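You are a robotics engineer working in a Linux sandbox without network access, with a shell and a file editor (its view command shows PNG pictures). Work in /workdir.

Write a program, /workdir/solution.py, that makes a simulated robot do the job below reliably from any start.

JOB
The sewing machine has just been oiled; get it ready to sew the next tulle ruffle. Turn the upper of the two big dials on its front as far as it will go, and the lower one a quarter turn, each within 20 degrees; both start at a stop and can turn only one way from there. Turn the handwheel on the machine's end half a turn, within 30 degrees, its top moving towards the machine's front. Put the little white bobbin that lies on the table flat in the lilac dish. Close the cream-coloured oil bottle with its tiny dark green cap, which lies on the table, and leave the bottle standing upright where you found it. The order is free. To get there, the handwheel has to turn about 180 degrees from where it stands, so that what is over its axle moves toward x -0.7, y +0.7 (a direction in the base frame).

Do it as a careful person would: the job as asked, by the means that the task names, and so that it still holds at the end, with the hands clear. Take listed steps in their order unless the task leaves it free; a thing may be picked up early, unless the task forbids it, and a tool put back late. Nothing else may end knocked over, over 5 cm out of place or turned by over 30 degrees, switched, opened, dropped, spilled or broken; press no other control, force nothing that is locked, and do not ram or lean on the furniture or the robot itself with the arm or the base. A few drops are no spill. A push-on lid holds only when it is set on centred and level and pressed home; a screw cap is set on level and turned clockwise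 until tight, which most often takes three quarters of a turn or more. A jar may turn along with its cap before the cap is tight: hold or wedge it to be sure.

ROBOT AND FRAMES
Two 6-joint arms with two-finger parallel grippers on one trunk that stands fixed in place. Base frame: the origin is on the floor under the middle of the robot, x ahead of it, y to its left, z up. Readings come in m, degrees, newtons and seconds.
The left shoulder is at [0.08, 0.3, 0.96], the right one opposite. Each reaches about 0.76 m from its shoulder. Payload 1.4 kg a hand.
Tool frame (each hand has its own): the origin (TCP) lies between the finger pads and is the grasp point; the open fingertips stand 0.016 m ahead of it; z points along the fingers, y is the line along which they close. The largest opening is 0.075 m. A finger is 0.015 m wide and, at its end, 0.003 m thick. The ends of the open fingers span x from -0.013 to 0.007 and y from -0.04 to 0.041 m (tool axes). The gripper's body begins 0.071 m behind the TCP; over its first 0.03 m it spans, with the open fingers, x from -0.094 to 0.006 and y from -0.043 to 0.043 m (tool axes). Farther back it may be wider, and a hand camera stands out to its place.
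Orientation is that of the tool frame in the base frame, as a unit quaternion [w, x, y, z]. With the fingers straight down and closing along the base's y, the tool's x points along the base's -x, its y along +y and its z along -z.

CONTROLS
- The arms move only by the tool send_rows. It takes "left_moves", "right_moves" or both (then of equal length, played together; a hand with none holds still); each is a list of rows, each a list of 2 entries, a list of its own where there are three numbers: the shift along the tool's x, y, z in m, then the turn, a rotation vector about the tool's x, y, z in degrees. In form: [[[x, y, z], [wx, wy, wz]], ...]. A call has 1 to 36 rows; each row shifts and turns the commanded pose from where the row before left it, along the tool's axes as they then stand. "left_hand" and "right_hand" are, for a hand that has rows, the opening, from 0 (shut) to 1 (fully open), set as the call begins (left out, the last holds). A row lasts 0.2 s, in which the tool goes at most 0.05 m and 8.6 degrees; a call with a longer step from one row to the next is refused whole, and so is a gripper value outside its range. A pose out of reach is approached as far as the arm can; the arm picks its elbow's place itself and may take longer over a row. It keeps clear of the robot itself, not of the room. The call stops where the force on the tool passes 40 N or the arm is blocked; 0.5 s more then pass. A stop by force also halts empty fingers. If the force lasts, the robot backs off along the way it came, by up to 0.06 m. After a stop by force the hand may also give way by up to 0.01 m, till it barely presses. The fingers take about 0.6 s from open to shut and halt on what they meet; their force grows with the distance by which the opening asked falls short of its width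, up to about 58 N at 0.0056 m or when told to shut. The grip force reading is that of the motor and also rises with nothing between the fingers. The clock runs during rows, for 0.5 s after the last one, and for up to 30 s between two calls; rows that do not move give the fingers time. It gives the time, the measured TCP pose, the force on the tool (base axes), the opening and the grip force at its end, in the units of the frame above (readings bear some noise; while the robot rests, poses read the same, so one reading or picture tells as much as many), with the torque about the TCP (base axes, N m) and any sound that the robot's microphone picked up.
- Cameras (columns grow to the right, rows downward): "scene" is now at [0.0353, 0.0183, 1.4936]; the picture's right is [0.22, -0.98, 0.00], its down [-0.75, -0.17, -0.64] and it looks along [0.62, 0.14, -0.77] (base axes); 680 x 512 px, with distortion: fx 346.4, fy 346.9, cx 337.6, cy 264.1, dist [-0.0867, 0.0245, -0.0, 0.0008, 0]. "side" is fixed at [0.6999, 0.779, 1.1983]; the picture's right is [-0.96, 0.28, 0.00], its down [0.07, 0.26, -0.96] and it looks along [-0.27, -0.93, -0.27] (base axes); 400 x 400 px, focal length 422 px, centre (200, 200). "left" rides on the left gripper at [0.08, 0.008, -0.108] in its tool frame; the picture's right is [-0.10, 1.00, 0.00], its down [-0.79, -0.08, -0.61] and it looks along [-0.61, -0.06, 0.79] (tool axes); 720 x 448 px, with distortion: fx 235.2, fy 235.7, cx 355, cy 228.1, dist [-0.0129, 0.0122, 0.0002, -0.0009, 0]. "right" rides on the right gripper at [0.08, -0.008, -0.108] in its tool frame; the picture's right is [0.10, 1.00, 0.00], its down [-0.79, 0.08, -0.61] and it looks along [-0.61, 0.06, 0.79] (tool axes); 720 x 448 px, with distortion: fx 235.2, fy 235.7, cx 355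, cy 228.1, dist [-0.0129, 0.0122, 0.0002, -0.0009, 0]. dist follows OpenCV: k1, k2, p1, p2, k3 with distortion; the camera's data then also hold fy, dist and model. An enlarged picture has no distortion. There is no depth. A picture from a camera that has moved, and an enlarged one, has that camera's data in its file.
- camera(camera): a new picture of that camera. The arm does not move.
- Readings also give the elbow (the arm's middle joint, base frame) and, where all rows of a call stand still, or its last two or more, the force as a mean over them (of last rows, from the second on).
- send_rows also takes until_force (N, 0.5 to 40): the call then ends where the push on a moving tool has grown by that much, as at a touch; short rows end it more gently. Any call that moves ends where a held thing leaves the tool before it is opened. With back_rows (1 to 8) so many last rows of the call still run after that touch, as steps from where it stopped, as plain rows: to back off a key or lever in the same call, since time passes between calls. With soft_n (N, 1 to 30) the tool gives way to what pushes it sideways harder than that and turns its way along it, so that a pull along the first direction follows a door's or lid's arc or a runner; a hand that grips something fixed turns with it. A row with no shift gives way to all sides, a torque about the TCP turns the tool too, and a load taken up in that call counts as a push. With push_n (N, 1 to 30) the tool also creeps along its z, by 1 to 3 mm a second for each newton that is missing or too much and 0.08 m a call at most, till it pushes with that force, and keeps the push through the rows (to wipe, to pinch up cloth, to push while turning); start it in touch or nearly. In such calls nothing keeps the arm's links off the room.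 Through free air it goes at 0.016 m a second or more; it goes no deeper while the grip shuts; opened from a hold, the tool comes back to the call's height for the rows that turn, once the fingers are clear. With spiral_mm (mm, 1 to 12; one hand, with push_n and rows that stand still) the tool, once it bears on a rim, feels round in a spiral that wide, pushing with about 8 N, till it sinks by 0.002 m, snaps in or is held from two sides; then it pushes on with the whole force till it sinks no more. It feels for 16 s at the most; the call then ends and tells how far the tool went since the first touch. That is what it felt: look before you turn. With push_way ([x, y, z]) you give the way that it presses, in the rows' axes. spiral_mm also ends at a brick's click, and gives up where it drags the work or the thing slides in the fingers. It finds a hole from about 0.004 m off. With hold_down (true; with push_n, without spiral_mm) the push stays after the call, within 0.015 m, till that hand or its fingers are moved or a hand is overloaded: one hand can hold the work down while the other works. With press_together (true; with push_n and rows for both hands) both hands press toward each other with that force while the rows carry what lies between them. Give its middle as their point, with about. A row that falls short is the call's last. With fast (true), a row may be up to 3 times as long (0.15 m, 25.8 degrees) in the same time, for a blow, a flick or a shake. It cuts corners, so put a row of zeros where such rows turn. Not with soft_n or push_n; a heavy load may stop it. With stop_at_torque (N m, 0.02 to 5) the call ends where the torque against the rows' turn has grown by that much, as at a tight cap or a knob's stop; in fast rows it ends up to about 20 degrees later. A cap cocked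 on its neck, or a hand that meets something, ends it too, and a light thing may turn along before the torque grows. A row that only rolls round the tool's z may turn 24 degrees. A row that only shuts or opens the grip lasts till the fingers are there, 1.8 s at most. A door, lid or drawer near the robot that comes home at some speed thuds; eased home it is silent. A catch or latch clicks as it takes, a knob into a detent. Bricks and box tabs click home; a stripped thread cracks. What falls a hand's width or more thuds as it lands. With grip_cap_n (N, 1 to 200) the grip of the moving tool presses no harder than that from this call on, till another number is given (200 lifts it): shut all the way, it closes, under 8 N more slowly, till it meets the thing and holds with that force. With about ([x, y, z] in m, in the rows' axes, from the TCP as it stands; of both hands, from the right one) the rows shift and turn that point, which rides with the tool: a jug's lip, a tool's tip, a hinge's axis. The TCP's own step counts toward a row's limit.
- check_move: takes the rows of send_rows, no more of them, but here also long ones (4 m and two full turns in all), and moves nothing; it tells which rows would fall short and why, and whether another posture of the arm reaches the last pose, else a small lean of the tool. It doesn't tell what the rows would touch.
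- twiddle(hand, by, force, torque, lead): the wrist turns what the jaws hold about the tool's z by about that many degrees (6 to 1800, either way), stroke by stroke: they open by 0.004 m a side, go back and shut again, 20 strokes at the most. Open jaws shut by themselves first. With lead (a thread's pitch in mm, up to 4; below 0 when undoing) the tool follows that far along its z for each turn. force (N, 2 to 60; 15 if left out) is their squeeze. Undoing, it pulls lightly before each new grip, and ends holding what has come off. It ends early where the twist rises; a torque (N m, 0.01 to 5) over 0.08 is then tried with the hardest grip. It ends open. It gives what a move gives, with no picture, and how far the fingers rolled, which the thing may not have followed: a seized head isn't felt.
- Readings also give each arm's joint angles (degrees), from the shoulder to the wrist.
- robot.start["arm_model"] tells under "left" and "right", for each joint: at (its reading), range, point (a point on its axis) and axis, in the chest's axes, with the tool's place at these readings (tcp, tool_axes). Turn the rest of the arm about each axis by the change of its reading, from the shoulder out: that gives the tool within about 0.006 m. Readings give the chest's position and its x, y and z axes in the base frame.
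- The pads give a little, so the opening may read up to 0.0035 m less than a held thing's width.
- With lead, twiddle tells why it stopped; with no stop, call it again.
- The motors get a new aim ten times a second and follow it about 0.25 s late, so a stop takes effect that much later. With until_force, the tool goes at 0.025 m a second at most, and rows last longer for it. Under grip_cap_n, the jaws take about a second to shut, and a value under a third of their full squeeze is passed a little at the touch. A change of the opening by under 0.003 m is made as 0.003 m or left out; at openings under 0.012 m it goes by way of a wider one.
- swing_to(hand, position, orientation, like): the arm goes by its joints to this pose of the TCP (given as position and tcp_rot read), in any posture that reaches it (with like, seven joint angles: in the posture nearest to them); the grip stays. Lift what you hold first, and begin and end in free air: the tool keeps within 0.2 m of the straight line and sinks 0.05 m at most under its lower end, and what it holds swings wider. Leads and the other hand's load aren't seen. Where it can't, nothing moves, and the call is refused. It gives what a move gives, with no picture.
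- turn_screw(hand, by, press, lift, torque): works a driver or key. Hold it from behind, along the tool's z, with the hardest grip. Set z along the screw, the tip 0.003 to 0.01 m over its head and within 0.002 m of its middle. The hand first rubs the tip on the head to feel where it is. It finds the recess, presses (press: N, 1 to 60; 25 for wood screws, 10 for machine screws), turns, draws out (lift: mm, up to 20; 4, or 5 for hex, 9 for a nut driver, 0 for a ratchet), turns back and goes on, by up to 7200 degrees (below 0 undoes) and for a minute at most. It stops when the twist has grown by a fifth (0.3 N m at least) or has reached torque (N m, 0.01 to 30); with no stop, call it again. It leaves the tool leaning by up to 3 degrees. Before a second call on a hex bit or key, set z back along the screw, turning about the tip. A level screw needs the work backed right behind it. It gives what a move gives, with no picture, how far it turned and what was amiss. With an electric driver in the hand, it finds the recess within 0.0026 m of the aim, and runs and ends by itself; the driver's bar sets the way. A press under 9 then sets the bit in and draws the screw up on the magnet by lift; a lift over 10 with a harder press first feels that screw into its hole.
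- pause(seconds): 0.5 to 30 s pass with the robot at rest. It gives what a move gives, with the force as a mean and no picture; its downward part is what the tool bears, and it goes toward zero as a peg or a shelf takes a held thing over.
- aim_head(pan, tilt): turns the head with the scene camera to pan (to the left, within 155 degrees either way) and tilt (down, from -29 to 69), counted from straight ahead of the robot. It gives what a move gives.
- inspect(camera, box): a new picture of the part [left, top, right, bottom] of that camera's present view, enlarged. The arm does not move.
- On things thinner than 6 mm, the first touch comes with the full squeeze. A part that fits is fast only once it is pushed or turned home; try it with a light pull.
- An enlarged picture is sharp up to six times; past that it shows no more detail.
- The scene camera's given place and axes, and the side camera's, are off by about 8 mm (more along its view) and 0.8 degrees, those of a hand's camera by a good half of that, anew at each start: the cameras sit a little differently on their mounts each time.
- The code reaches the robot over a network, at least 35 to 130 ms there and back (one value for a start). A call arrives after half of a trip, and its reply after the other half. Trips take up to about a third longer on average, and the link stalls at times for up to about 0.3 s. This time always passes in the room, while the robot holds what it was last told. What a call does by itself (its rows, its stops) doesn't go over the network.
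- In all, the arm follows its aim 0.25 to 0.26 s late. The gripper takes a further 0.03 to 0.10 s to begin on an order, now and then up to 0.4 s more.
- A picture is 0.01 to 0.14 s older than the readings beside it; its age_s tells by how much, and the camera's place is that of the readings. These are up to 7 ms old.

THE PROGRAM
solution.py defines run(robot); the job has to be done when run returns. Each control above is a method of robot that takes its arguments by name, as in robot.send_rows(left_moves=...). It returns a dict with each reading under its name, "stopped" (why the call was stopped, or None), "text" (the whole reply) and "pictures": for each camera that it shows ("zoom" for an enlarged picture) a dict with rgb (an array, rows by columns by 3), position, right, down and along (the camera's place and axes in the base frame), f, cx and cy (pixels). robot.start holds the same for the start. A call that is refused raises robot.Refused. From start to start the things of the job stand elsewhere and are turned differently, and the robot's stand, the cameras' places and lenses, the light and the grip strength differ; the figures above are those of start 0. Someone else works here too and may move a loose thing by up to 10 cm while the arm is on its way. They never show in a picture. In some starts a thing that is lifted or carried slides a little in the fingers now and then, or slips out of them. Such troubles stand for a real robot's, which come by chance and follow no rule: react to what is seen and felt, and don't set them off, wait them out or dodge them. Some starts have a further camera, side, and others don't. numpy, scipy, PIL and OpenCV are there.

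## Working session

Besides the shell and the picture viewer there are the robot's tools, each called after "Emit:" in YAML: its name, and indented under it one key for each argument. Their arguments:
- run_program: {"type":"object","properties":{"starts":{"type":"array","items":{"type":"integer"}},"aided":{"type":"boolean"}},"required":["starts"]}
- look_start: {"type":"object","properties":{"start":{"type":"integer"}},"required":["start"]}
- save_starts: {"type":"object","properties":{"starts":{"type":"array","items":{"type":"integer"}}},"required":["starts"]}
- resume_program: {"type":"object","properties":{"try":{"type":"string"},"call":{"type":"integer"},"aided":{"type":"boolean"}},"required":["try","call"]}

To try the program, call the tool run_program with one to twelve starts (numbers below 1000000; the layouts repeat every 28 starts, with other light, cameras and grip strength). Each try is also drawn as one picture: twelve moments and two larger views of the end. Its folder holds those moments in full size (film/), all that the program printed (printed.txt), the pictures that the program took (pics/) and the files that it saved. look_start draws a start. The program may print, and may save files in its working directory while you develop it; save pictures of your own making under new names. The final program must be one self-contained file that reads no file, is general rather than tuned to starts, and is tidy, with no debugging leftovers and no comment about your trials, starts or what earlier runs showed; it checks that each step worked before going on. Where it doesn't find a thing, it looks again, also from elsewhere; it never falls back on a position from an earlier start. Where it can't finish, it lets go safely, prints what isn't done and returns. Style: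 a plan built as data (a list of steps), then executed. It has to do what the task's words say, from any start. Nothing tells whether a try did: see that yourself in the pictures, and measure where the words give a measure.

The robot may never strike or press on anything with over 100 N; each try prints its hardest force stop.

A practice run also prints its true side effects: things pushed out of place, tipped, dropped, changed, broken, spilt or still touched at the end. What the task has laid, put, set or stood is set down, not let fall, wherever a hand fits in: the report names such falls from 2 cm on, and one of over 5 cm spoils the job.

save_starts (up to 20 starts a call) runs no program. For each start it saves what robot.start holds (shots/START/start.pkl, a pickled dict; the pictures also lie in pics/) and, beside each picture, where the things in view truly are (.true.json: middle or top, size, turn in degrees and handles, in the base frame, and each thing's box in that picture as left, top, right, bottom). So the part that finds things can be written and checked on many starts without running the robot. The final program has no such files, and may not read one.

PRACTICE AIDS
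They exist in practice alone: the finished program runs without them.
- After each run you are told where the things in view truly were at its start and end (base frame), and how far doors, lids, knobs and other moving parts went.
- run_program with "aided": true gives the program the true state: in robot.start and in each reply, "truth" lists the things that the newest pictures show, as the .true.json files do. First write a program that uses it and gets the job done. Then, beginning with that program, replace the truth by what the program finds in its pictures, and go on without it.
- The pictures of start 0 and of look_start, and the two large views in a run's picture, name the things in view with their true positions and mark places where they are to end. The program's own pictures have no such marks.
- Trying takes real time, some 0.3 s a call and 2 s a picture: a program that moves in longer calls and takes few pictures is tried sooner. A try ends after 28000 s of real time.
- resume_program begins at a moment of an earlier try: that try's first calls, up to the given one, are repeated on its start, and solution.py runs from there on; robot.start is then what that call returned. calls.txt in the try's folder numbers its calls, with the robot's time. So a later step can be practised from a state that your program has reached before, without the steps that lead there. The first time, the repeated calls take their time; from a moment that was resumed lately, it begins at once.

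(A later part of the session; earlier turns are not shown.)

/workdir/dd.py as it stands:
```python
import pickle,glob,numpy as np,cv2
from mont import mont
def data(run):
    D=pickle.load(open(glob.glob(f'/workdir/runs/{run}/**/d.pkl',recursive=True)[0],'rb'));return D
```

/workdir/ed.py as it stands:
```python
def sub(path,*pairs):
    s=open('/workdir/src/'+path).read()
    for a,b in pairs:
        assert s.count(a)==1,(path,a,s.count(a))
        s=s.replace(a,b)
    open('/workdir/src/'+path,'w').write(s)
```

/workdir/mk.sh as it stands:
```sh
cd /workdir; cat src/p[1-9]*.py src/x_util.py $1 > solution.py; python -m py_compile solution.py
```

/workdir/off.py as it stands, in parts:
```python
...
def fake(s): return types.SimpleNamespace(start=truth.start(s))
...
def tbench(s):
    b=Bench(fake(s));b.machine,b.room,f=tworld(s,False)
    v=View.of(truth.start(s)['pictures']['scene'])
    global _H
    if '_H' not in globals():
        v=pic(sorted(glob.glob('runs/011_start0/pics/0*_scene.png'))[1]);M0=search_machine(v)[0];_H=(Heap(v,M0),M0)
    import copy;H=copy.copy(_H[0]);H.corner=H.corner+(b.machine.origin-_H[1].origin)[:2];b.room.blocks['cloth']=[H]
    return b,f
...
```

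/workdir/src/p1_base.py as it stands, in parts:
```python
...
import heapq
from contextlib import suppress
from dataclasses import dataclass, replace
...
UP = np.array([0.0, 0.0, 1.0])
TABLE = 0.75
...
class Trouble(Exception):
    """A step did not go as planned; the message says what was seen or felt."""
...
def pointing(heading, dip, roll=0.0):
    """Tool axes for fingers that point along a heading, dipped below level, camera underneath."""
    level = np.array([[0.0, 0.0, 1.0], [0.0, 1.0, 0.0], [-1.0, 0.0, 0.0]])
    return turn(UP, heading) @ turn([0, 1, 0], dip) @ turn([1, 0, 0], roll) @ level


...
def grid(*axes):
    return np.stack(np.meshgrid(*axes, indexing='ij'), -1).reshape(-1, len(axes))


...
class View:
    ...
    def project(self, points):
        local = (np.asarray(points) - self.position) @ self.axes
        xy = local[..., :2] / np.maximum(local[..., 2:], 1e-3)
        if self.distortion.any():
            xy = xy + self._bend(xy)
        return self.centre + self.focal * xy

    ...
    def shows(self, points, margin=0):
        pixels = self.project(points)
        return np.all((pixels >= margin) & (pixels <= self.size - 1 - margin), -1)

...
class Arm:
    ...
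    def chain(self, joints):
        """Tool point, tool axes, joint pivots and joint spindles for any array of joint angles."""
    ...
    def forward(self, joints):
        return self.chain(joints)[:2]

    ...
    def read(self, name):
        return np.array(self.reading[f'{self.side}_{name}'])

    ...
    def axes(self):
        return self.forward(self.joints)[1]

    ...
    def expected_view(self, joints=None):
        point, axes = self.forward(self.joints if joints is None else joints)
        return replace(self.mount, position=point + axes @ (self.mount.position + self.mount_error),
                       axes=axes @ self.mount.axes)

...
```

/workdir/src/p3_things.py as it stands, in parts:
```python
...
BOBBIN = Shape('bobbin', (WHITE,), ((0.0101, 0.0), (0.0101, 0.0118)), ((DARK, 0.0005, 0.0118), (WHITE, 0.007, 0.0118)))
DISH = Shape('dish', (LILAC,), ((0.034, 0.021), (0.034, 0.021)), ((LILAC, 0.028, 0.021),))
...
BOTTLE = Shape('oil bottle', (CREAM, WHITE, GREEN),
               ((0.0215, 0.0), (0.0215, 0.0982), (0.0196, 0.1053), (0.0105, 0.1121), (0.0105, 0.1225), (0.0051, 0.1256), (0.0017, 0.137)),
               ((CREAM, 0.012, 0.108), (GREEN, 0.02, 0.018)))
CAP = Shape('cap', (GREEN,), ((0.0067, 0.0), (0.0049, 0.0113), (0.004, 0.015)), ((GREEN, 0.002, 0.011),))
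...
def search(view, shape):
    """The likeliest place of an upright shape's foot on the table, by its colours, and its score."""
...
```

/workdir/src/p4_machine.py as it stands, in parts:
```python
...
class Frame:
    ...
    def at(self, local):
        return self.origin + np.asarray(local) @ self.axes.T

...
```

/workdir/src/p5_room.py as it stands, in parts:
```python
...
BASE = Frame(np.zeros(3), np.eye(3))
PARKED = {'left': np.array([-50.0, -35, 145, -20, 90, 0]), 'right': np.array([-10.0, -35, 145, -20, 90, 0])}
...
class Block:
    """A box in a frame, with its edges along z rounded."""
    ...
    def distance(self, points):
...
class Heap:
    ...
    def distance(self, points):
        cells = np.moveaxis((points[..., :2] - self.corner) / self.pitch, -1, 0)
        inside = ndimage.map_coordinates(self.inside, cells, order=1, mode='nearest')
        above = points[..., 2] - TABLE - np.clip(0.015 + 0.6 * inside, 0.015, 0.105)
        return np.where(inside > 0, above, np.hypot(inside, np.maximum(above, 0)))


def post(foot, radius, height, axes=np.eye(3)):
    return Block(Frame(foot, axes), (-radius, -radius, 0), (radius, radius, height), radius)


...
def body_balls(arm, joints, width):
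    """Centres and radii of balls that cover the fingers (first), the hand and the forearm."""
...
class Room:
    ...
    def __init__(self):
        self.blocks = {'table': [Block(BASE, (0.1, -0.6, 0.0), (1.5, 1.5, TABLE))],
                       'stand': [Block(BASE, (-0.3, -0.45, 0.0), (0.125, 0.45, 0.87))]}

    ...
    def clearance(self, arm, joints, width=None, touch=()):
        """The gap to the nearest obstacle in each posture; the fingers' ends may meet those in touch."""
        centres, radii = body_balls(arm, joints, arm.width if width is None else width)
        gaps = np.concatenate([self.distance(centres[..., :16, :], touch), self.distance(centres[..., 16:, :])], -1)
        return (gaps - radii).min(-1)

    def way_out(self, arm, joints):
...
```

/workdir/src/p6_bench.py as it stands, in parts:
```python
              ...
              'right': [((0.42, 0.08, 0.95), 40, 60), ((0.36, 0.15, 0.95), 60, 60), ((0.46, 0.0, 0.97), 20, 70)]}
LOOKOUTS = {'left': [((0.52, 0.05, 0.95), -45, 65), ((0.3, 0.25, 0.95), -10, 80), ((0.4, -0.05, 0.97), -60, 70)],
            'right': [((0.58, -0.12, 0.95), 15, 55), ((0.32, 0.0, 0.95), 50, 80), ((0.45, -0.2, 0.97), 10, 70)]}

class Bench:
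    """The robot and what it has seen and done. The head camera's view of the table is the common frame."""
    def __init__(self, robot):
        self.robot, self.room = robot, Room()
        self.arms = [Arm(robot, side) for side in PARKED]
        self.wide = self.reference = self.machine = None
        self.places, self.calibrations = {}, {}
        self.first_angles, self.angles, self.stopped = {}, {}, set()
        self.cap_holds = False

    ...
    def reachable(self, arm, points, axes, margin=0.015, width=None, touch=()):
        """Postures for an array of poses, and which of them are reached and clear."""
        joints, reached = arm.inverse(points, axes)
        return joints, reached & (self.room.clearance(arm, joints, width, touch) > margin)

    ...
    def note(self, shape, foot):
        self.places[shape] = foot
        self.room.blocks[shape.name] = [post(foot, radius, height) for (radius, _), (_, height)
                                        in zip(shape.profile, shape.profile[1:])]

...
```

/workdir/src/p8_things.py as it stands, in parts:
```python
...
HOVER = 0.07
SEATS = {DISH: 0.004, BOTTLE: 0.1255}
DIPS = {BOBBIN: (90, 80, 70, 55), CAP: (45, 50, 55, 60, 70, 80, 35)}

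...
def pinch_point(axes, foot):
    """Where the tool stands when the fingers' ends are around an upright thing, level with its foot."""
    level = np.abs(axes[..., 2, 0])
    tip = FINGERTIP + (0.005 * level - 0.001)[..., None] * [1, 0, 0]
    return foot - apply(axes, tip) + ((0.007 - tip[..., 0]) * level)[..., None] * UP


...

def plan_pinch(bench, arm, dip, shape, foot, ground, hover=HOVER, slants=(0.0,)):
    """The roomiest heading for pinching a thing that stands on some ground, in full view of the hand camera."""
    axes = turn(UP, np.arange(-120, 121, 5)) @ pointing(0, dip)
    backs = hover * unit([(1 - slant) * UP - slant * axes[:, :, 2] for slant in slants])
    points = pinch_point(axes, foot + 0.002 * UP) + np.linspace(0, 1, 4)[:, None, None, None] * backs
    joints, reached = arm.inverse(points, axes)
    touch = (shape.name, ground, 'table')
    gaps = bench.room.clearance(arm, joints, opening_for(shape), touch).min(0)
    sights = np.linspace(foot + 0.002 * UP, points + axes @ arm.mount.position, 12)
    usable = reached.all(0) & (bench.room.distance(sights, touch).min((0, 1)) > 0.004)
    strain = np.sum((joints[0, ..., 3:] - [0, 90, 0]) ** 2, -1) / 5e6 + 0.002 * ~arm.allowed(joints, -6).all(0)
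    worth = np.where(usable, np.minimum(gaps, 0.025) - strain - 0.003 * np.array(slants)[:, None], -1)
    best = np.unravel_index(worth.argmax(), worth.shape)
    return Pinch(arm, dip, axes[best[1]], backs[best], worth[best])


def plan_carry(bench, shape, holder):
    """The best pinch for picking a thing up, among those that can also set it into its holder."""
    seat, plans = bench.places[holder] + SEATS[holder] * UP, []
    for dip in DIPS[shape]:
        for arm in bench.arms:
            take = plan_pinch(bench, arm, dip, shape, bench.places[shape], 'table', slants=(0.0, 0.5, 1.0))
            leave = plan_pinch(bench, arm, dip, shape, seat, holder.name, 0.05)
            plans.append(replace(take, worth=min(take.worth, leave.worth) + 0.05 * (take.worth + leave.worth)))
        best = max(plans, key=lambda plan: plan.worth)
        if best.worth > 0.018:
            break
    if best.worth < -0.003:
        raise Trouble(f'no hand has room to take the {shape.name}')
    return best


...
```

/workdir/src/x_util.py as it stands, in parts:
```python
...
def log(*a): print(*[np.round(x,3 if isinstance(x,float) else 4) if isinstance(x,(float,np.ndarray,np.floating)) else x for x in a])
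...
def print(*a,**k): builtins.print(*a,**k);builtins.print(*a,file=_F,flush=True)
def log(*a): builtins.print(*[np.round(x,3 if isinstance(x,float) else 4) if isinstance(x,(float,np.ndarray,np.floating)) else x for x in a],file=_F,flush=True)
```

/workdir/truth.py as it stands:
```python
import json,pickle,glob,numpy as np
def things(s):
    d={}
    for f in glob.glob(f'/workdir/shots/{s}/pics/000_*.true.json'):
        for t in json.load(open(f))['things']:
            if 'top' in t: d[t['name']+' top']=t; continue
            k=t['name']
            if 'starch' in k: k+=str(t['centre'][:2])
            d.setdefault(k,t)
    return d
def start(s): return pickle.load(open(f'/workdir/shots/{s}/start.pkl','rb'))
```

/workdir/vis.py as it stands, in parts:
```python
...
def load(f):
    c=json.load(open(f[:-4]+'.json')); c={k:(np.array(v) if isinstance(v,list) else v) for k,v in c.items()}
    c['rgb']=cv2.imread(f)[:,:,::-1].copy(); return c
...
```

```bash
cd /workdir && python - <<'E'
exec(open('off.py').read())
import collections,re
b=Bench(fake(14));AR=dict(left=b.arms[0],right=b.arms[1])
P=pickle.load(open(glob.glob('runs/031*/probe.pkl')[0],'rb'))
print(collections.Counter((s,re.sub(r'short by.*','',t)[:110]) for s,j,t in P))
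rows=[]
for s,j,t in P:
    A=AR[s];c,rad=body_balls(A,j,.034);g=b.room.blocks['stand'][0].distance(c)-rad
    rows.append(('body' in t,np.delete(g,[33,34,35,36]).min(),s,j,A.chain(j)))
for lo in np.arange(0,.1,.01):
    r=[x for x in rows if lo<=x[1]<lo+.01];print(lo.round(2),len(r),sum(x[0] for x in r))
for x in sorted([x for x in rows if x[0]],key=lambda x:-x[1])[:10]: print(round(x[1],3),x[2],x[3].round(0),x[4][0].round(3),x[4][2][4].round(3))
E
```

```text
Counter({('right', 'every row is in reach'): 247, ('left', 'every row is in reach'): 238, ('left', "left hand would fall short: row 1 (row 1: the arm would meet the robot's body; "): 112, ('right', "right hand would fall short: row 1 (row 1: the arm would meet the robot's body; "): 97, ('right', 'right hand would fall short: row 1 (row 1: the arm would meet the other arm; '): 6})
0.0 24 22
0.01 44 38
0.02 62 51
0.03 56 34
0.04 72 26
0.05 80 11
0.06 63 5
0.07 76 6
0.08 76 5
0.09 31 3
0.125 right [ 49.  28. 125.  13. 103.  40.] [ 0.291 -0.05   0.763] [ 0.301 -0.024  0.944]
0.118 left [ 18.  -7. 158.  -3. 107.  25.] [0.305 0.253 0.811] [0.279 0.23  0.993]
0.114 right [ 48.  21. 136.   2. 118.  51.] [ 0.315 -0.089  0.776] [ 0.28  -0.054  0.952]
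0.111 right [ 53.  21. 129.  17. 123.  68.] [ 0.301 -0.077  0.789] [ 0.269 -0.027  0.959]
0.109 right [ 62.  28. 112.  20. 119.  54.] [0.293 0.033 0.812] [0.251 0.062 0.987]
0.108 left [ 46.  16. 134.  17. 105.  49.] [0.273 0.099 0.79 ] [0.284 0.07  0.97 ]
0.107 left [ 67.  35. 101.  12. 123.  41.] [ 0.306 -0.116  0.832] [ 0.236 -0.122  1.002]
0.1 right [ 70.  69.  47.  48. 122.  62.] [0.304 0.203 0.769] [0.258 0.235 0.941]
0.098 right [ 45.  14. 147.  -5. 116.  44.] [ 0.297 -0.126  0.776] [ 0.263 -0.096  0.954]
0.096 left [ 54.  12. 141.   3. 129.  54.] [0.303 0.093 0.812] [0.238 0.051 0.977]
```

```bash
cd /workdir && cat > t44.py <<'E'
exec(open('off.py').read())
b=Bench(fake(14));AR=dict(left=b.arms[0],right=b.arms[1])
P=[x for x in pickle.load(open(glob.glob('runs/031*/probe.pkl')[0],'rb')) if 'other arm' not in x[2]]
C=np.array([body_balls(AR[s],j,.034)[0] for s,j,t in P]);rad=body_balls(b.arms[0],P[0][1],.034)[1];bad=np.array(['body' in t for s,j,t in P])
st=b.room.blocks['stand'][0]
g=(st.distance(C)-rad);G=g.min(1)
for lo in np.arange(0,.09,.01): k=(G>=lo)&(G<lo+.01);print(lo.round(2),k.sum(),bad[k].sum())
for i in np.argsort(-G*bad)[:16]: print(G[i].round(3),g[i].argmin(),P[i][0],P[i][1].round(0),C[i,g[i].argmin()].round(3),'cam',C[i,36].round(3),P[i][2][75:110])
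E
python t44.py
```

```text
0.0 58 45
0.01 70 50
0.02 78 50
0.03 74 33
0.04 84 23
0.05 92 5
0.06 85 2
0.07 79 1
0.08 74 0
0.079 7 left [-23. -28. 146.  43.  96.  17.] [0.203 0.389 0.904] cam [0.127 0.3   0.973] dy; short by 0.019 m and 4.0 degree
0.069 2 left [ 33. -32. 146.  46.  94.  10.] [0.194 0.192 0.896] cam [0.093 0.263 0.979] dy; short by 0.037 m and 5.0 degree
0.061 1 left [ 37. -39. 138.  76. 109.  74.] [0.149 0.261 0.931] cam [0.06  0.174 1.025] dy; short by 0.009 m and 2.0 degree
0.058 0 left [-42. -37. 148.  65.  55. -82.] [0.182 0.321 0.894] cam [0.092 0.437 0.953] dy; short by 0.004 m and 1.0 degree
0.057 1 left [-16. -40. 139.  81.  90.  66.] [0.13  0.285 0.931] cam [0.134 0.2   1.061] dy; short by 0.032 m and 10.0 degre
0.056 0 left [ 18. -37. 143.  75. 100. -83.] [0.161 0.344 0.917] cam [0.201 0.397 1.061] dy; short by 0.013 m and 6.0 degree
0.053 25 right [71. 49. 83.  3. 81. -9.] [0.196 0.203 0.876] cam [0.221 0.106 0.83 ] ody; short by 0.009 m and 1.0 degre
0.053 16 left [ -3.   5. 152.  27.  99. -60.] [0.191 0.341 0.845] cam [0.179 0.429 0.921] dy; short by 0.007 m and 2.0 degree
0.05 36 left [ 32.   2. 148.  31.  90.  99.] [0.173 0.074 0.922] cam [0.173 0.074 0.922] dy; short by 0.011 m and 3.0 degree
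0.048 36 right [ 45.  26. 140.   6.  72. 114.] [0.186 0.015 0.902] cam [0.186 0.015 0.902] ody; short by 0.014 m and 3.0 degre
0.048 16 left [ 67.  55.  77.  67.  93. -10.] [ 0.186 -0.033  0.831] cam [0.207 0.039 0.92 ] dy; short by 0.022 m and 5.0 degree
0.047 0 right [ 52.  12. 123.  37.  71. 113.] [0.176 0.015 0.861] cam [0.17  0.053 1.013] ody; short by 0.013 m and 2.0 degre
0.046 29 right [ 65.  39. 100.  49.  97. -41.] [0.189 0.058 0.862] cam [ 0.268 -0.083  0.924] ody; short by 0.013 m and 4.0 degre
0.046 0 right [ 47.  13. 126.  43.  80.  77.] [ 0.175 -0.073  0.829] cam [ 0.128 -0.03   0.972] ody; short by 0.004 m and 0.0 degre
0.046 21 right [ 63.  26. 112.  28.  75. -46.] [0.181 0.055 0.887] cam [ 0.27  -0.078  0.895] ody; short by 0.006 m and 2.0 degre
0.045 21 right [ 57.  15. 129.  29.  83. -45.] [ 0.183 -0.036  0.875] cam [ 0.251 -0.176  0.91 ] ody; short by 0.009 m and 3.0 degre
```

```bash
cd /workdir && python - <<'E'
from ed import sub
sub('p5_room.py',("""'stand': [Block(BASE, (-0.3, -0.45, 0.0), (0.125, 0.45, 0.87))]}""",
"""'robot': [Block(BASE, (-0.3, -0.5, 0.0), (0.175, 0.5, 0.92)), Block(BASE, (-0.3, -0.4, 0.0), (0.12, 0.4, 1.0))]}"""))
sub('p8_things.py',("BOBBIN: (90, 80, 70, 55)","BOBBIN: (90, 80, 100, 70, 110, 55)"),
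("level = np.abs(axes[..., 2, 0])","level = np.maximum(-axes[..., 2, 0], 0)"),
("hover=HOVER, slants=(0.0,)):","hover=HOVER, slants=(0.0,), tried=()):"),
("""    best = np.unravel_index(worth.argmax(), worth.shape)
""","""    for pinch in tried:
        worth[(worth > 0) & (pinch.arm is arm) & (np.sum(axes * pinch.axes, (1, 2)) > 2.7)] *= 0.6
    best = np.unravel_index(worth.argmax(), worth.shape)
"""),
("""            take = plan_pinch(bench, arm, dip, shape, bench.places[shape], 'table', slants=(0.0, 0.5, 1.0))""",
"""            take = plan_pinch(bench, arm, dip, shape, bench.places[shape], 'table', slants=(0.0, 0.5, 1.0),
                              tried=bench.pinches[shape])"""),
("""        raise Trouble(f'no hand has room to take the {shape.name}')
""","""        raise Trouble(f'no hand has room to take the {shape.name}')
    bench.pinches[shape].append(best)
"""),
("The best pinch for picking a thing up, among those that can also set it into its holder.","The best pinch for picking a thing up that can also set it into its holder; those tried before count less."))
sub('p6_bench.py',("self.places, self.calibrations = {}, {}","self.places, self.calibrations, self.pinches = {}, {}, defaultdict(list)"))
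sub('p1_base.py',("from contextlib","from collections import defaultdict\nfrom contextlib"))
E
cat > t45.py <<'E'
exec(open('off.py').read())
import sys
b=Bench(fake(14));print([b.room.clearance(A,PARKED[A.side]) for A in b.arms],[b.room.clearance(A,A.joints) for A in b.arms])
for s in range(28):
    b,f=tbench(s);T=truth.things(s)
    b.note(DISH,f('lilac dish'));b.note(BOTTLE,f('machine oil bottle'));b.note(BOBBIN,f('wound bobbin'));b.note(CAP,b.machine.at([.0,0,.75])*0+np.r_[T['handwheel']['centre'][:2],.75]+[-.104,-.073,0])
    o=f'{s} '
    for sh,h in((BOBBIN,DISH),(CAP,BOTTLE)):
        for k in range(1):
            try: p=plan_carry(b,sh,h);o+=f'| {b.places[sh][:2].round(2)} {p.arm.side} {p.dip} {p.worth:.3f} '
            except Trouble as e: o+=str(e)
    seat = b.places[BOTTLE] + SEATS[BOTTLE] * UP
    pinches = [plan_pinch(b, arm, dip, CAP, seat + 0.004 * UP, BOTTLE.name, 0.028) for arm in b.arms for dip in (90, 85, 80, 75, 70)]
    p = max(pinches, key=lambda pinch: min(pinch.worth, 0.012) + pinch.dip / 2000 + pinch.worth / 10)
    print(o,'| press',b.places[BOTTLE][:2].round(2),p.arm.side,p.dip,round(p.worth,3),'dish',b.places[DISH][:2].round(2),flush=True)
E
python t45.py
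python - <<'E'
import glob,re,numpy as np,truth
for f in sorted(glob.glob('runs/02[4-8]*/log.txt')):
    s=int(re.search(r'start(\d+)',f)[1]);T=truth.things(s%28);t=open(f).read();o=[]
    for n,k in(('bobbin','wound bobbin'),('dish','lilac dish'),('oil bottle','machine oil bottle'),('cap',None)):
        m=re.search(r'spot %s \[(.*?)\]'%n,t)
        c=np.array(T[k]['centre'][:2]) if k else np.array(T['handwheel']['centre'][:2])+[-.104,-.073]
        if m:o.append(int(1000*np.linalg.norm(np.array(m[1].split(),float)[:2]-c)))
    print(s,o,end='; ')
E
```

```text
[np.float64(0.08293112578849328), np.float64(0.1106579022978628)] [np.float64(0.11937682307638164), np.float64(0.11815559481785964)]
0 | [0.44 0.15] left 90 0.027 | [ 0.66 -0.08] right 45 0.007  | press [ 0.49 -0.14] right 90 0.022 dish [0.4  0.07]
1 | [0.31 0.31] left 90 0.027 | [0.52 0.06] left 60 0.009  | press [0.41 0.07] left 90 0.024 dish [0.26 0.2 ]
2 | [0.34 0.03] left 90 0.026 | [ 0.66 -0.08] right 45 0.007  | press [ 0.4  -0.04] right 90 0.023 dish [0.46 0.16]
3 | [0.32 0.01] left 90 0.018 | [ 0.66 -0.08] right 45 0.007  | press [ 0.4  -0.03] right 90 0.023 dish [0.37 0.14]
4 | [0.35 0.12] left 90 0.027 | [ 0.66 -0.08] right 45 0.004  | press [ 0.46 -0.02] right 90 0.02 dish [0.47 0.12]
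5 | [0.32 0.04] left 90 0.022 | [ 0.56 -0.05] left 55 0.010  | press [ 0.4  -0.09] right 90 0.024 dish [0.24 0.14]
6 | [0.36 0.08] left 90 0.027 | [ 0.66 -0.08] right 45 0.007  | press [ 0.51 -0.11] right 90 0.019 dish [0.43 0.13]
7 | [0.25 0.24] left 90 0.019 | [ 0.52 -0.01] left 55 0.010  | press [0.37 0.  ] left 90 0.023 dish [0.24 0.14]
8 | [0.28 0.01] left 90 0.027 | [ 0.56 -0.05] left 55 0.010  | press [0.36 0.03] left 90 0.024 dish [0.33 0.23]
9 | [0.23 0.11] left 110 0.022 | [ 0.56 -0.05] left 55 0.010  | press [0.35 0.06] left 90 0.024 dish [0.37 0.17]
10 | [0.32 0.07] left 90 0.027 | [ 0.56 -0.05] right 50 0.006  | press [0.42 0.02] left 90 0.022 dish [0.42 0.17]
11 | [0.22 0.12] left 110 0.021 | [ 0.56 -0.05] left 55 0.010  | press [ 0.44 -0.05] right 90 0.017 dish [0.35 0.24]
12 | [0.36 0.22] left 90 0.027 | [ 0.52 -0.01] right 55 0.009  | press [ 0.32 -0.04] right 90 0.024 dish [0.28 0.18]
13 | [0.37 0.21] left 90 0.027 | [ 0.56 -0.05] left 60 0.004  | press [ 0.47 -0.03] right 75 0.024 dish [0.26 0.1 ]
14 | [0.21 0.16] left 110 0.010 | [0.52 0.06] left 55 0.010  | press [0.39 0.06] left 90 0.024 dish [0.29 0.33]
15 | [0.29 0.09] left 100 0.019 | [ 0.52 -0.01] left 60 0.009  | press [0.36 0.02] left 90 0.024 dish [0.23 0.17]
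16 | [0.49 0.07] left 90 0.022 | [ 0.66 -0.08] right 45 0.007  | press [ 0.42 -0.02] right 90 0.022 dish [0.46 0.16]
17 | [0.21 0.11] left 110 0.010 | [ 0.56 -0.05] left 55 0.010  | press [ 0.35 -0.08] right 90 0.024 dish [0.32 0.11]
18 | [0.35 0.15] left 90 0.027 | [ 0.56 -0.05] left 55 0.010  | press [ 0.35 -0.04] right 90 0.024 dish [0.29 0.23]
19 | [0.44 0.06] left 90 0.027 | [ 0.66 -0.08] right 45 0.007  | press [ 0.39 -0.01] right 90 0.023 dish [0.4  0.17]
20 | [0.38 0.11] left 90 0.027 | [ 0.66 -0.08] right 45 0.007  | press [0.4 0. ] left 90 0.022 dish [0.46 0.08]
21 | [0.2  0.12] left 110 0.001 | [ 0.52 -0.01] left 55 0.010  | press [0.36 0.03] left 90 0.024 dish [0.37 0.16]
22 | [0.25 0.04] left 90 0.027 | [ 0.56 -0.05] left 55 0.010  | press [ 0.44 -0.04] right 90 0.021 dish [0.38 0.17]
23 | [0.42 0.08] left 90 0.027 | [ 0.66 -0.08] right 45 0.007  | press [ 0.38 -0.03] right 90 0.023 dish [0.46 0.17]
24 | [0.33 0.05] left 90 0.027 | [ 0.66 -0.08] right 45 0.007  | press [ 0.43 -0.01] right 90 0.02 dish [0.41 0.15]
25 | [0.35 0.1 ] left 90 0.027 | [ 0.66 -0.08] right 45 0.007  | press [0.44 0.02] left 90 0.02 dish [0.42 0.2 ]
26 | [0.22 0.01] left 110 0.002 | [ 0.49 -0.05] left 55 0.010  | press [ 0.31 -0.08] right 90 0.024 dish [0.22 0.16]
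27 no hand has room to take the bobbin| [ 0.49 -0.05] right 55 0.010  | press [ 0.33 -0.1 ] right 90 0.024 dish [0.24 0.22]
56 [13, 13, 18, 18]; 57 [7, 7, 6, 3]; 58 [3, 2, 3, 1]; 59 [5, 7, 5, 11]; 60 [1, 2, 1, 2]; 84 [12, 10, 9, 10]; 86 [11, 12, 10, 14]; 87 [17, 21, 17, 18]; 112 [7, 7, 7, 12]; 114 [5, 5, 6, 6]; 115 [13, 14, 12, 17]; 88 [12, 12, 11, 14]; 89 [13, 14, 13, 11]; 92 [1, 1, 2, 4]; 93 [8, 9, 8, 11]; 94 [5, 2, 4, 5]; 95 [1, 2, 4, 2]; 96 [10, 9, 9, 11]; 97 [3, 7, 9, 10]; 98 [165, 22, 16, 19]; 
```

```bash
cd /workdir && grep "spot bobbin" runs/028_start98/log.txt | head -3; python - <<'E'
import truth
print([(s,truth.things(s)['wound bobbin']['centre'][:2],truth.things(s)['lilac dish']['centre'][:2]) for s in(14,17,21,26,27)])
E
cat > t44.py <<'E'
exec(open('off.py').read())
from scipy.optimize import differential_evolution
b=Bench(fake(14));AR=dict(left=b.arms[0],right=b.arms[1])
P=[x for x in pickle.load(open(glob.glob('runs/031*/probe.pkl')[0],'rb')) if 'other arm' not in x[2]]
bad=np.array(['body' in t for s,j,t in P]);F=[AR[s].forward(j) for s,j,t in P];p=np.array([f[0] for f in F]);R=np.array([f[1] for f in F])
def gap(x):
    B=[Block(BASE,(-.3,-.5,0),(x[0],.5,x[1])),Block(BASE,(-.3,-.4,0),(x[2],.4,1.0))]
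    balls=np.array([[x[3],0,x[4],x[5]],[x[6],0,x[7],x[8]],[x[9],0,x[10],x[11]],[x[12],0,x[13],x[14]]])
    c=p[:,None]+balls[:,:3]@np.swapaxes(R,1,2)
    return (np.min([k.distance(c) for k in B],0)-balls[:,3]).min(1)
def loss(x): return np.sum(np.log1p(np.exp(np.clip(gap(x)*np.where(bad,1,-1)/.002,-30,30)))**.7)
r=differential_evolution(loss,[(.13,.14),(.8,.95),(.05,.15),(-.02,.01),(-.03,.02),(.0,.07),(-.06,.0),(-.08,-.03),(.02,.1),(-.09,0),(-.15,-.06),(.02,.1),(.06,.1),(-.14,-.09),(0,.08)],maxiter=150,popsize=10,seed=1,polish=False)
g=gap(r.x);print(r.x.round(3),r.fun,(bad&(g>0)).sum(),(~bad&(g<0)).sum(),np.sort(g[bad])[-6:],np.sort(g[~bad])[:6])
E
time python t44.py
```

```text
spot bobbin [0.2735 0.0053 0.75  ] 0.152 0.089 14_bobbin
spot bobbin [0.6845 0.1251 0.75  ] 0.164 0.16 15_bobbin
spot bobbin [0.604  0.0013 0.75  ] 0.157 0.254 16_bobbin
[(14, [0.214, 0.16], [0.286, 0.334]), (17, [0.214, 0.108], [0.318, 0.112]), (21, [0.205, 0.115], [0.371, 0.165]), (26, [0.215, 0.011], [0.222, 0.161]), (27, [0.18, 0.134], [0.242, 0.216])]
[ 0.14   0.851  0.05  -0.008 -0.023  0.018 -0.024 -0.035  0.078 -0.037 -0.063  0.089  0.09  -0.117  0.02 ] 249.3668084716399 44 28 [0.0248 0.0262 0.0287 0.0295 0.0327 0.0434] [-0.0586 -0.03   -0.0294 -0.0294 -0.0211 -0.0181]
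real	0m12.248s
user	0m12.251s
sys	0m0.096s
```

```bash
cd /workdir && cat > t44.py <<'E'
exec(open('off.py').read())
from scipy.optimize import differential_evolution
b=Bench(fake(14));AR=dict(left=b.arms[0],right=b.arms[1])
P=[x for x in pickle.load(open(glob.glob('runs/031*/probe.pkl')[0],'rb')) if 'other arm' not in x[2]]
bad=np.array(['body' in t for s,j,t in P])
C=np.array([body_balls(AR[s],j,.075)[0] for s,j,t in P]);rad=body_balls(b.arms[0],P[0][1],.034)[1]
def gaps(x):
    B=[Block(BASE,(-.3,-.5,x[2]),(x[0],.5,x[1])),Block(BASE,(-.3,-.4,0),(x[3],.4,x[4]))]
    return np.min([k.distance(C) for k in B],0)-rad-x[5]-x[6]*(np.arange(len(rad))==36)
def gap(x): return gaps(x).min(1)
def loss(x): return np.sum(np.log1p(np.exp(np.clip(gap(x)*np.where(bad,1,-1)/.002,-30,30)))**.7)
r=differential_evolution(loss,[(.1,.19),(.8,.95),(.6,.88),(0,.15),(.9,1.05),(0,.05),(-.03,.03)],maxiter=40,popsize=10,seed=1,polish=False)
g=gap(r.x);print(r.x.round(3),r.fun,(bad&(g>0)).sum(),(~bad&(g<0)).sum(),np.sort(g[bad])[-6:],np.sort(g[~bad])[:6])
E
time python t44.py
```

```text
[ 0.16   0.859  0.712  0.004  1.049  0.004 -0.01 ] 150.73483785490546 21 12 [0.0342 0.0356 0.0378 0.0414 0.05   0.0632] [-0.0139 -0.0132 -0.0058 -0.0038 -0.0023 -0.0021]
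real	0m29.166s
user	0m24.665s
sys	0m4.616s
```

```bash
cd /workdir && python - <<'E'
s=open('t44.py').read()
s=s.replace("Block(BASE,(-.3,-.4,0),(x[3],.4,x[4]))]","post(np.array([x[7],.3,0]),x[3],x[4]),post(np.array([x[7],-.3,0]),x[3],x[4])]").replace("(.1,.19),(.8,.95),(.6,.88),(0,.15),(.9,1.05),(0,.05),(-.03,.03)]","(.14,.18),(.84,.9),(.6,.8),(.03,.1),(.9,1.05),(-.01,.03),(-.03,.03),(.05,.09)]")
s+="""
G=gaps(r.x)
for i in np.argsort(-g*bad)[:8]: print(g[i].round(3),G[i].argmin(),P[i][0],P[i][1].round(0),C[i,G[i].argmin()].round(3),P[i][2][75:110])
for i in np.argsort(g*~bad)[:5]: print(g[i].round(3),G[i].argmin(),P[i][0],P[i][1].round(0),C[i,G[i].argmin()].round(3))
"""
open('t44.py','w').write(s)
E
time python t44.py
```

```text
[ 0.161  0.86   0.655  0.037  1.03   0.001 -0.008  0.085] 56.676762290432336 8 8 [0.0013 0.0019 0.0024 0.0031 0.0054 0.007 ] [-0.0126 -0.0111 -0.0048 -0.0025 -0.0024 -0.0008]
0.007 36 left [ 68.  59.  66.  71. 133. 112.] [ 0.182 -0.16   0.808] dy; short by 0.006 m and 1.0 degree
0.005 16 left [-42. -37. 148.  65.  55. -82.] [0.137 0.322 0.956] dy; short by 0.004 m and 1.0 degree
0.003 1 right [ 59. -38. 163.  10.  97.   7.] [ 0.166 -0.077  0.867] ody; short by 0.004 m and 1.0 degre
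0.002 17 right [ 61.  13. 134.  -1.  85.  -7.] [0.17  0.014 0.874] ody; short by 0.006 m and 1.0 degre
0.002 36 right [ 47.   7. 160. -32.  87.  -3.] [ 0.177 -0.191  0.818] ody; short by 0.01 m and 2.0 degree
0.001 3 right [ 74.  21. 105.  46. 109.  67.] [0.166 0.088 0.864] ody; short by 0.004 m and 0.0 degre
0.0 17 right [71. 49. 83.  3. 81. -9.] [0.176 0.221 0.853] ody; short by 0.009 m and 1.0 degre
0.0 36 right [ 48.  21. 136.   2. 118.  51.] [ 0.175 -0.077  0.822] ody; short by 0.004 m and 1.0 degre
-0.013 35 left [-50.  14. 150.  22.  45. -98.] [0.16  0.485 0.819]
-0.011 11 left [-40.  -6. 153.  23.  90.  -2.] [0.16  0.447 0.84 ]
-0.005 16 left [  5. -27. 137.  76.  98. -52.] [0.13  0.309 0.995]
-0.002 0 right [ 29. -11. 148.  36.  71. 109.] [ 0.164 -0.114  0.854]
-0.002 25 left [ 15. -48. 148.  69. 134.  75.] [0.135 0.319 0.998]
real	0m44.310s
user	0m37.633s
sys	0m6.600s
```

```bash
cd /workdir && python - <<'E'
from ed import sub
sub('p5_room.py',("""[Block(BASE, (0.1, -0.6, 0.0), (1.5, 1.5, TABLE))],
                       'robot': [Block(BASE, (-0.3, -0.5, 0.0), (0.175, 0.5, 0.92)), Block(BASE, (-0.3, -0.4, 0.0), (0.12, 0.4, 1.0))]}""",
"""[Block(BASE, (0.1, -0.6, 0.0), (1.5, 1.5, TABLE))]}
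        self.robot = [Block(BASE, (-0.3, -0.43, 0.0), (0.163, 0.43, 0.863)),
                      post(np.array([0.085, 0.3, 0.0]), 0.04, 1.03), post(np.array([0.085, -0.3, 0.0]), 0.04, 1.03)]"""),
("""        centres, radii = body_balls(arm, joints, arm.width if width is None else width)
        gaps = np.concatenate([self.distance(centres[..., :16, :], touch), self.distance(centres[..., 16:, :])], -1)
        return (gaps - radii).min(-1)
""","""        width = arm.width if width is None else width
        centres, radii = body_balls(arm, joints, width)
        gaps = np.concatenate([self.distance(centres[..., :16, :], touch), self.distance(centres[..., 16:, :])], -1)
        as_read = body_balls(arm, joints - arm.offset, width)[0] - arm.shift
        return (np.min([gaps] + [block.distance(as_read) for block in self.robot], 0) - radii).min(-1)
"""))
sub('p8_things.py',("BOBBIN: (90, 80, 100, 70, 110, 55)","BOBBIN: (90, 80, 100, 70, 110, 120, 55)"))
E
sed -i 's/for s in range(28):/for s in map(int,sys.argv[1:]):/' t45.py; python t45.py 3 7 9 11 14 15 17 21 22 26 27; ls shots/27/pics; python - <<'E'
import cv2,glob
im=cv2.imread(glob.glob('/workdir/shots/27/pics/*scene.png')[0]);cv2.imwrite('/tmp/m.png',cv2.resize(im[230:470,180:500],None,fx=2,fy=2))
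E
```

```text
[np.float64(0.08074243024270382), np.float64(0.08065790229786278)] [np.float64(0.11937682307638164), np.float64(0.11815559481785964)]
3 | [0.32 0.01] left 90 0.018 | [ 0.66 -0.08] right 45 0.007  | press [ 0.4  -0.03] right 90 0.023 dish [0.37 0.14]
7 | [0.25 0.24] left 90 0.027 | [ 0.52 -0.01] left 55 0.010  | press [0.37 0.  ] left 90 0.023 dish [0.24 0.14]
9 | [0.23 0.11] left 90 0.024 | [ 0.56 -0.05] left 55 0.010  | press [0.35 0.06] left 90 0.024 dish [0.37 0.17]
11 | [0.22 0.12] left 90 0.022 | [ 0.56 -0.05] left 55 0.010  | press [ 0.44 -0.05] right 90 0.017 dish [0.35 0.24]
14 | [0.21 0.16] left 100 0.023 | [0.52 0.06] left 55 0.010  | press [0.39 0.06] left 90 0.024 dish [0.29 0.33]
15 | [0.29 0.09] left 90 0.026 | [ 0.52 -0.01] left 60 0.009  | press [0.36 0.02] left 90 0.024 dish [0.23 0.17]
17 | [0.21 0.11] left 100 0.023 | [ 0.56 -0.05] left 55 0.010  | press [ 0.35 -0.08] right 90 0.024 dish [0.32 0.11]
21 | [0.2  0.12] left 100 0.018 | [ 0.52 -0.01] left 55 0.010  | press [0.36 0.03] left 90 0.024 dish [0.37 0.16]
22 | [0.25 0.04] left 90 0.027 | [ 0.56 -0.05] left 55 0.010  | press [ 0.44 -0.04] right 90 0.021 dish [0.38 0.17]
26 | [0.22 0.01] right 100 0.020 | [ 0.49 -0.05] left 55 0.010  | press [ 0.31 -0.08] right 90 0.024 dish [0.22 0.16]
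27 | [0.18 0.13] left 120 0.013 | [ 0.49 -0.05] right 55 0.010  | press [ 0.33 -0.1 ] right 90 0.024 dish [0.24 0.22]
000_left.json
000_left.png
000_left.true.json
000_right.json
000_right.png
000_right.true.json
000_scene.json
000_scene.png
000_scene.true.json
000_side.json
000_side.png
000_side.true.json
```

View /tmp/m.png

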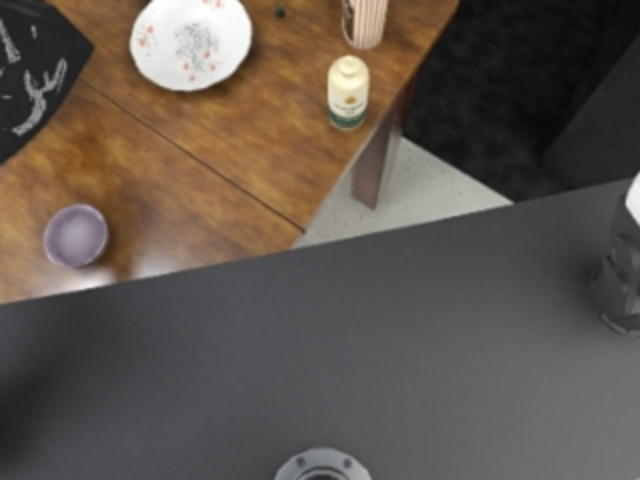

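```bash
cd /workdir && cat > t46.py <<'E'
exec(open('off.py').read())
b,f=tbench(27)
pts=grid([.17,.2],np.arange(-.05,.46,.05),[.756])
def show(A,st):
    p,h,d=st;j,ok=b.reachable(A,np.array(p),pointing(h,d));v=A.expected_view(j)
    P,R=A.forward(j);px=v.project(pts);tip=v.project(P)
    vis=v.shows(pts,15)&~((abs(px[:,0]-tip[0])<110)&(px[:,1]>tip[1]-30))
    print(A.side,st,ok,round(float(b.room.clearance(A,j)),3),j.round(0),' '.join(''.join('#' if x else '.' for x in r) for r in vis.reshape(2,-1)))
for A in b.arms:
    for st in LOOKOUTS[A.side]: show(A,st)
L,R=b.arms
for st in [((.28,.25,.9),-90,90),((.3,.25,.92),-100,90),((.3,.2,.92),-110,80),((.3,.22,.92),-120,90),((.3,.15,.92),90,90),((.3,.2,.92),60,100)]: show(L,st)
for st in [((.28,.05,.9),90,90),((.3,.1,.92),110,80),((.3,.1,.92),120,90),((.3,0,.92),120,90)]: show(R,st)
E
python t46.py
```

```text
left ((0.52, 0.05, 0.95), -45, 65) False -0.012 [ 28.  48.  43.  64.  83. -16.] ........... ...........
left ((0.3, 0.25, 0.95), -10, 80) True 0.057 [ 12.  -5. 115.  60.  90.   2.] .#......... #####......
left ((0.4, -0.05, 0.97), -60, 70) True 0.048 [ 45.  44.  46.  71.  85. -14.] ........... ...........
right ((0.58, -0.12, 0.95), 15, 55) False -0.005 [20. 42. 58. 45. 93.  4.] ........... ...........
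right ((0.32, 0.0, 0.95), 50, 80) True 0.081 [49. 29. 75. 67. 90. -1.] ..######### .##########
right ((0.45, -0.2, 0.97), 10, 70) False -0.016 [15. 20. 83. 57. 92.  4.] ........... ...........
left ((0.28, 0.25, 0.9), -90, 90) True 0.076 [ 23.  -4. 127.  57.  90. -67.] .....####.. .....####..
left ((0.3, 0.25, 0.92), -100, 90) True 0.103 [ 22.  -3. 121.  62.  90. -78.] ......###.. ......###..
left ((0.3, 0.2, 0.92), -110, 80) True 0.104 [ 26.  -1. 118.  62.  80. -84.] ....####... ....####...
left ((0.3, 0.22, 0.92), -120, 90) True 0.108 [ 28.  -4. 122.  62.  90. -92.] ......####. ......####.
left ((0.3, 0.15, 0.92), 90, 90) True 0.102 [ 24.  -0. 119.  62.  90. 114.] ...###..... ...###.....
left ((0.3, 0.2, 0.92), 60, 100) True 0.105 [  8.   5. 116.  63.  81.  67.] ....####### ....#######
right ((0.28, 0.05, 0.9), 90, 90) True 0.076 [ 61.  43.  64.  73.  90. -29.] ###........ ####.......
right ((0.3, 0.1, 0.92), 110, 80) True 0.104 [ 60.  48.  49.  76.  82. -49.] .####...... .####......
right ((0.3, 0.1, 0.92), 120, 90) False 0.111 [ 64.  58.  31.  88.  90. -56.] ####....... ####.......
right ((0.3, 0, 0.92), 120, 90) True 0.089 [ 57.  30.  80.  70.  90. -63.] #.......... ##.........
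```

```bash
cd /workdir && python - <<'E'
from ed import sub
sub('p6_bench.py',("""LOOKOUTS = {'left': [((0.52, 0.05, 0.95), -45, 65), ((0.3, 0.25, 0.95), -10, 80), ((0.4, -0.05, 0.97), -60, 70)],
            'right': [((0.58, -0.12, 0.95), 15, 55), ((0.32, 0.0, 0.95), 50, 80), ((0.45, -0.2, 0.97), 10, 70)]}""",
"""LOOKOUTS = {'left': [((0.3, 0.2, 0.92), 60, 100), ((0.3, 0.25, 0.95), -10, 85), ((0.52, 0.05, 0.95), -45, 65),
                     ((0.4, -0.05, 0.97), -60, 70)],
            'right': [((0.32, 0.0, 0.95), 50, 80), ((0.58, -0.12, 0.95), 15, 55), ((0.45, -0.2, 0.97), 10, 70)]}"""))
E
sh mk.sh /dev/null
```

```text
(no output)
```

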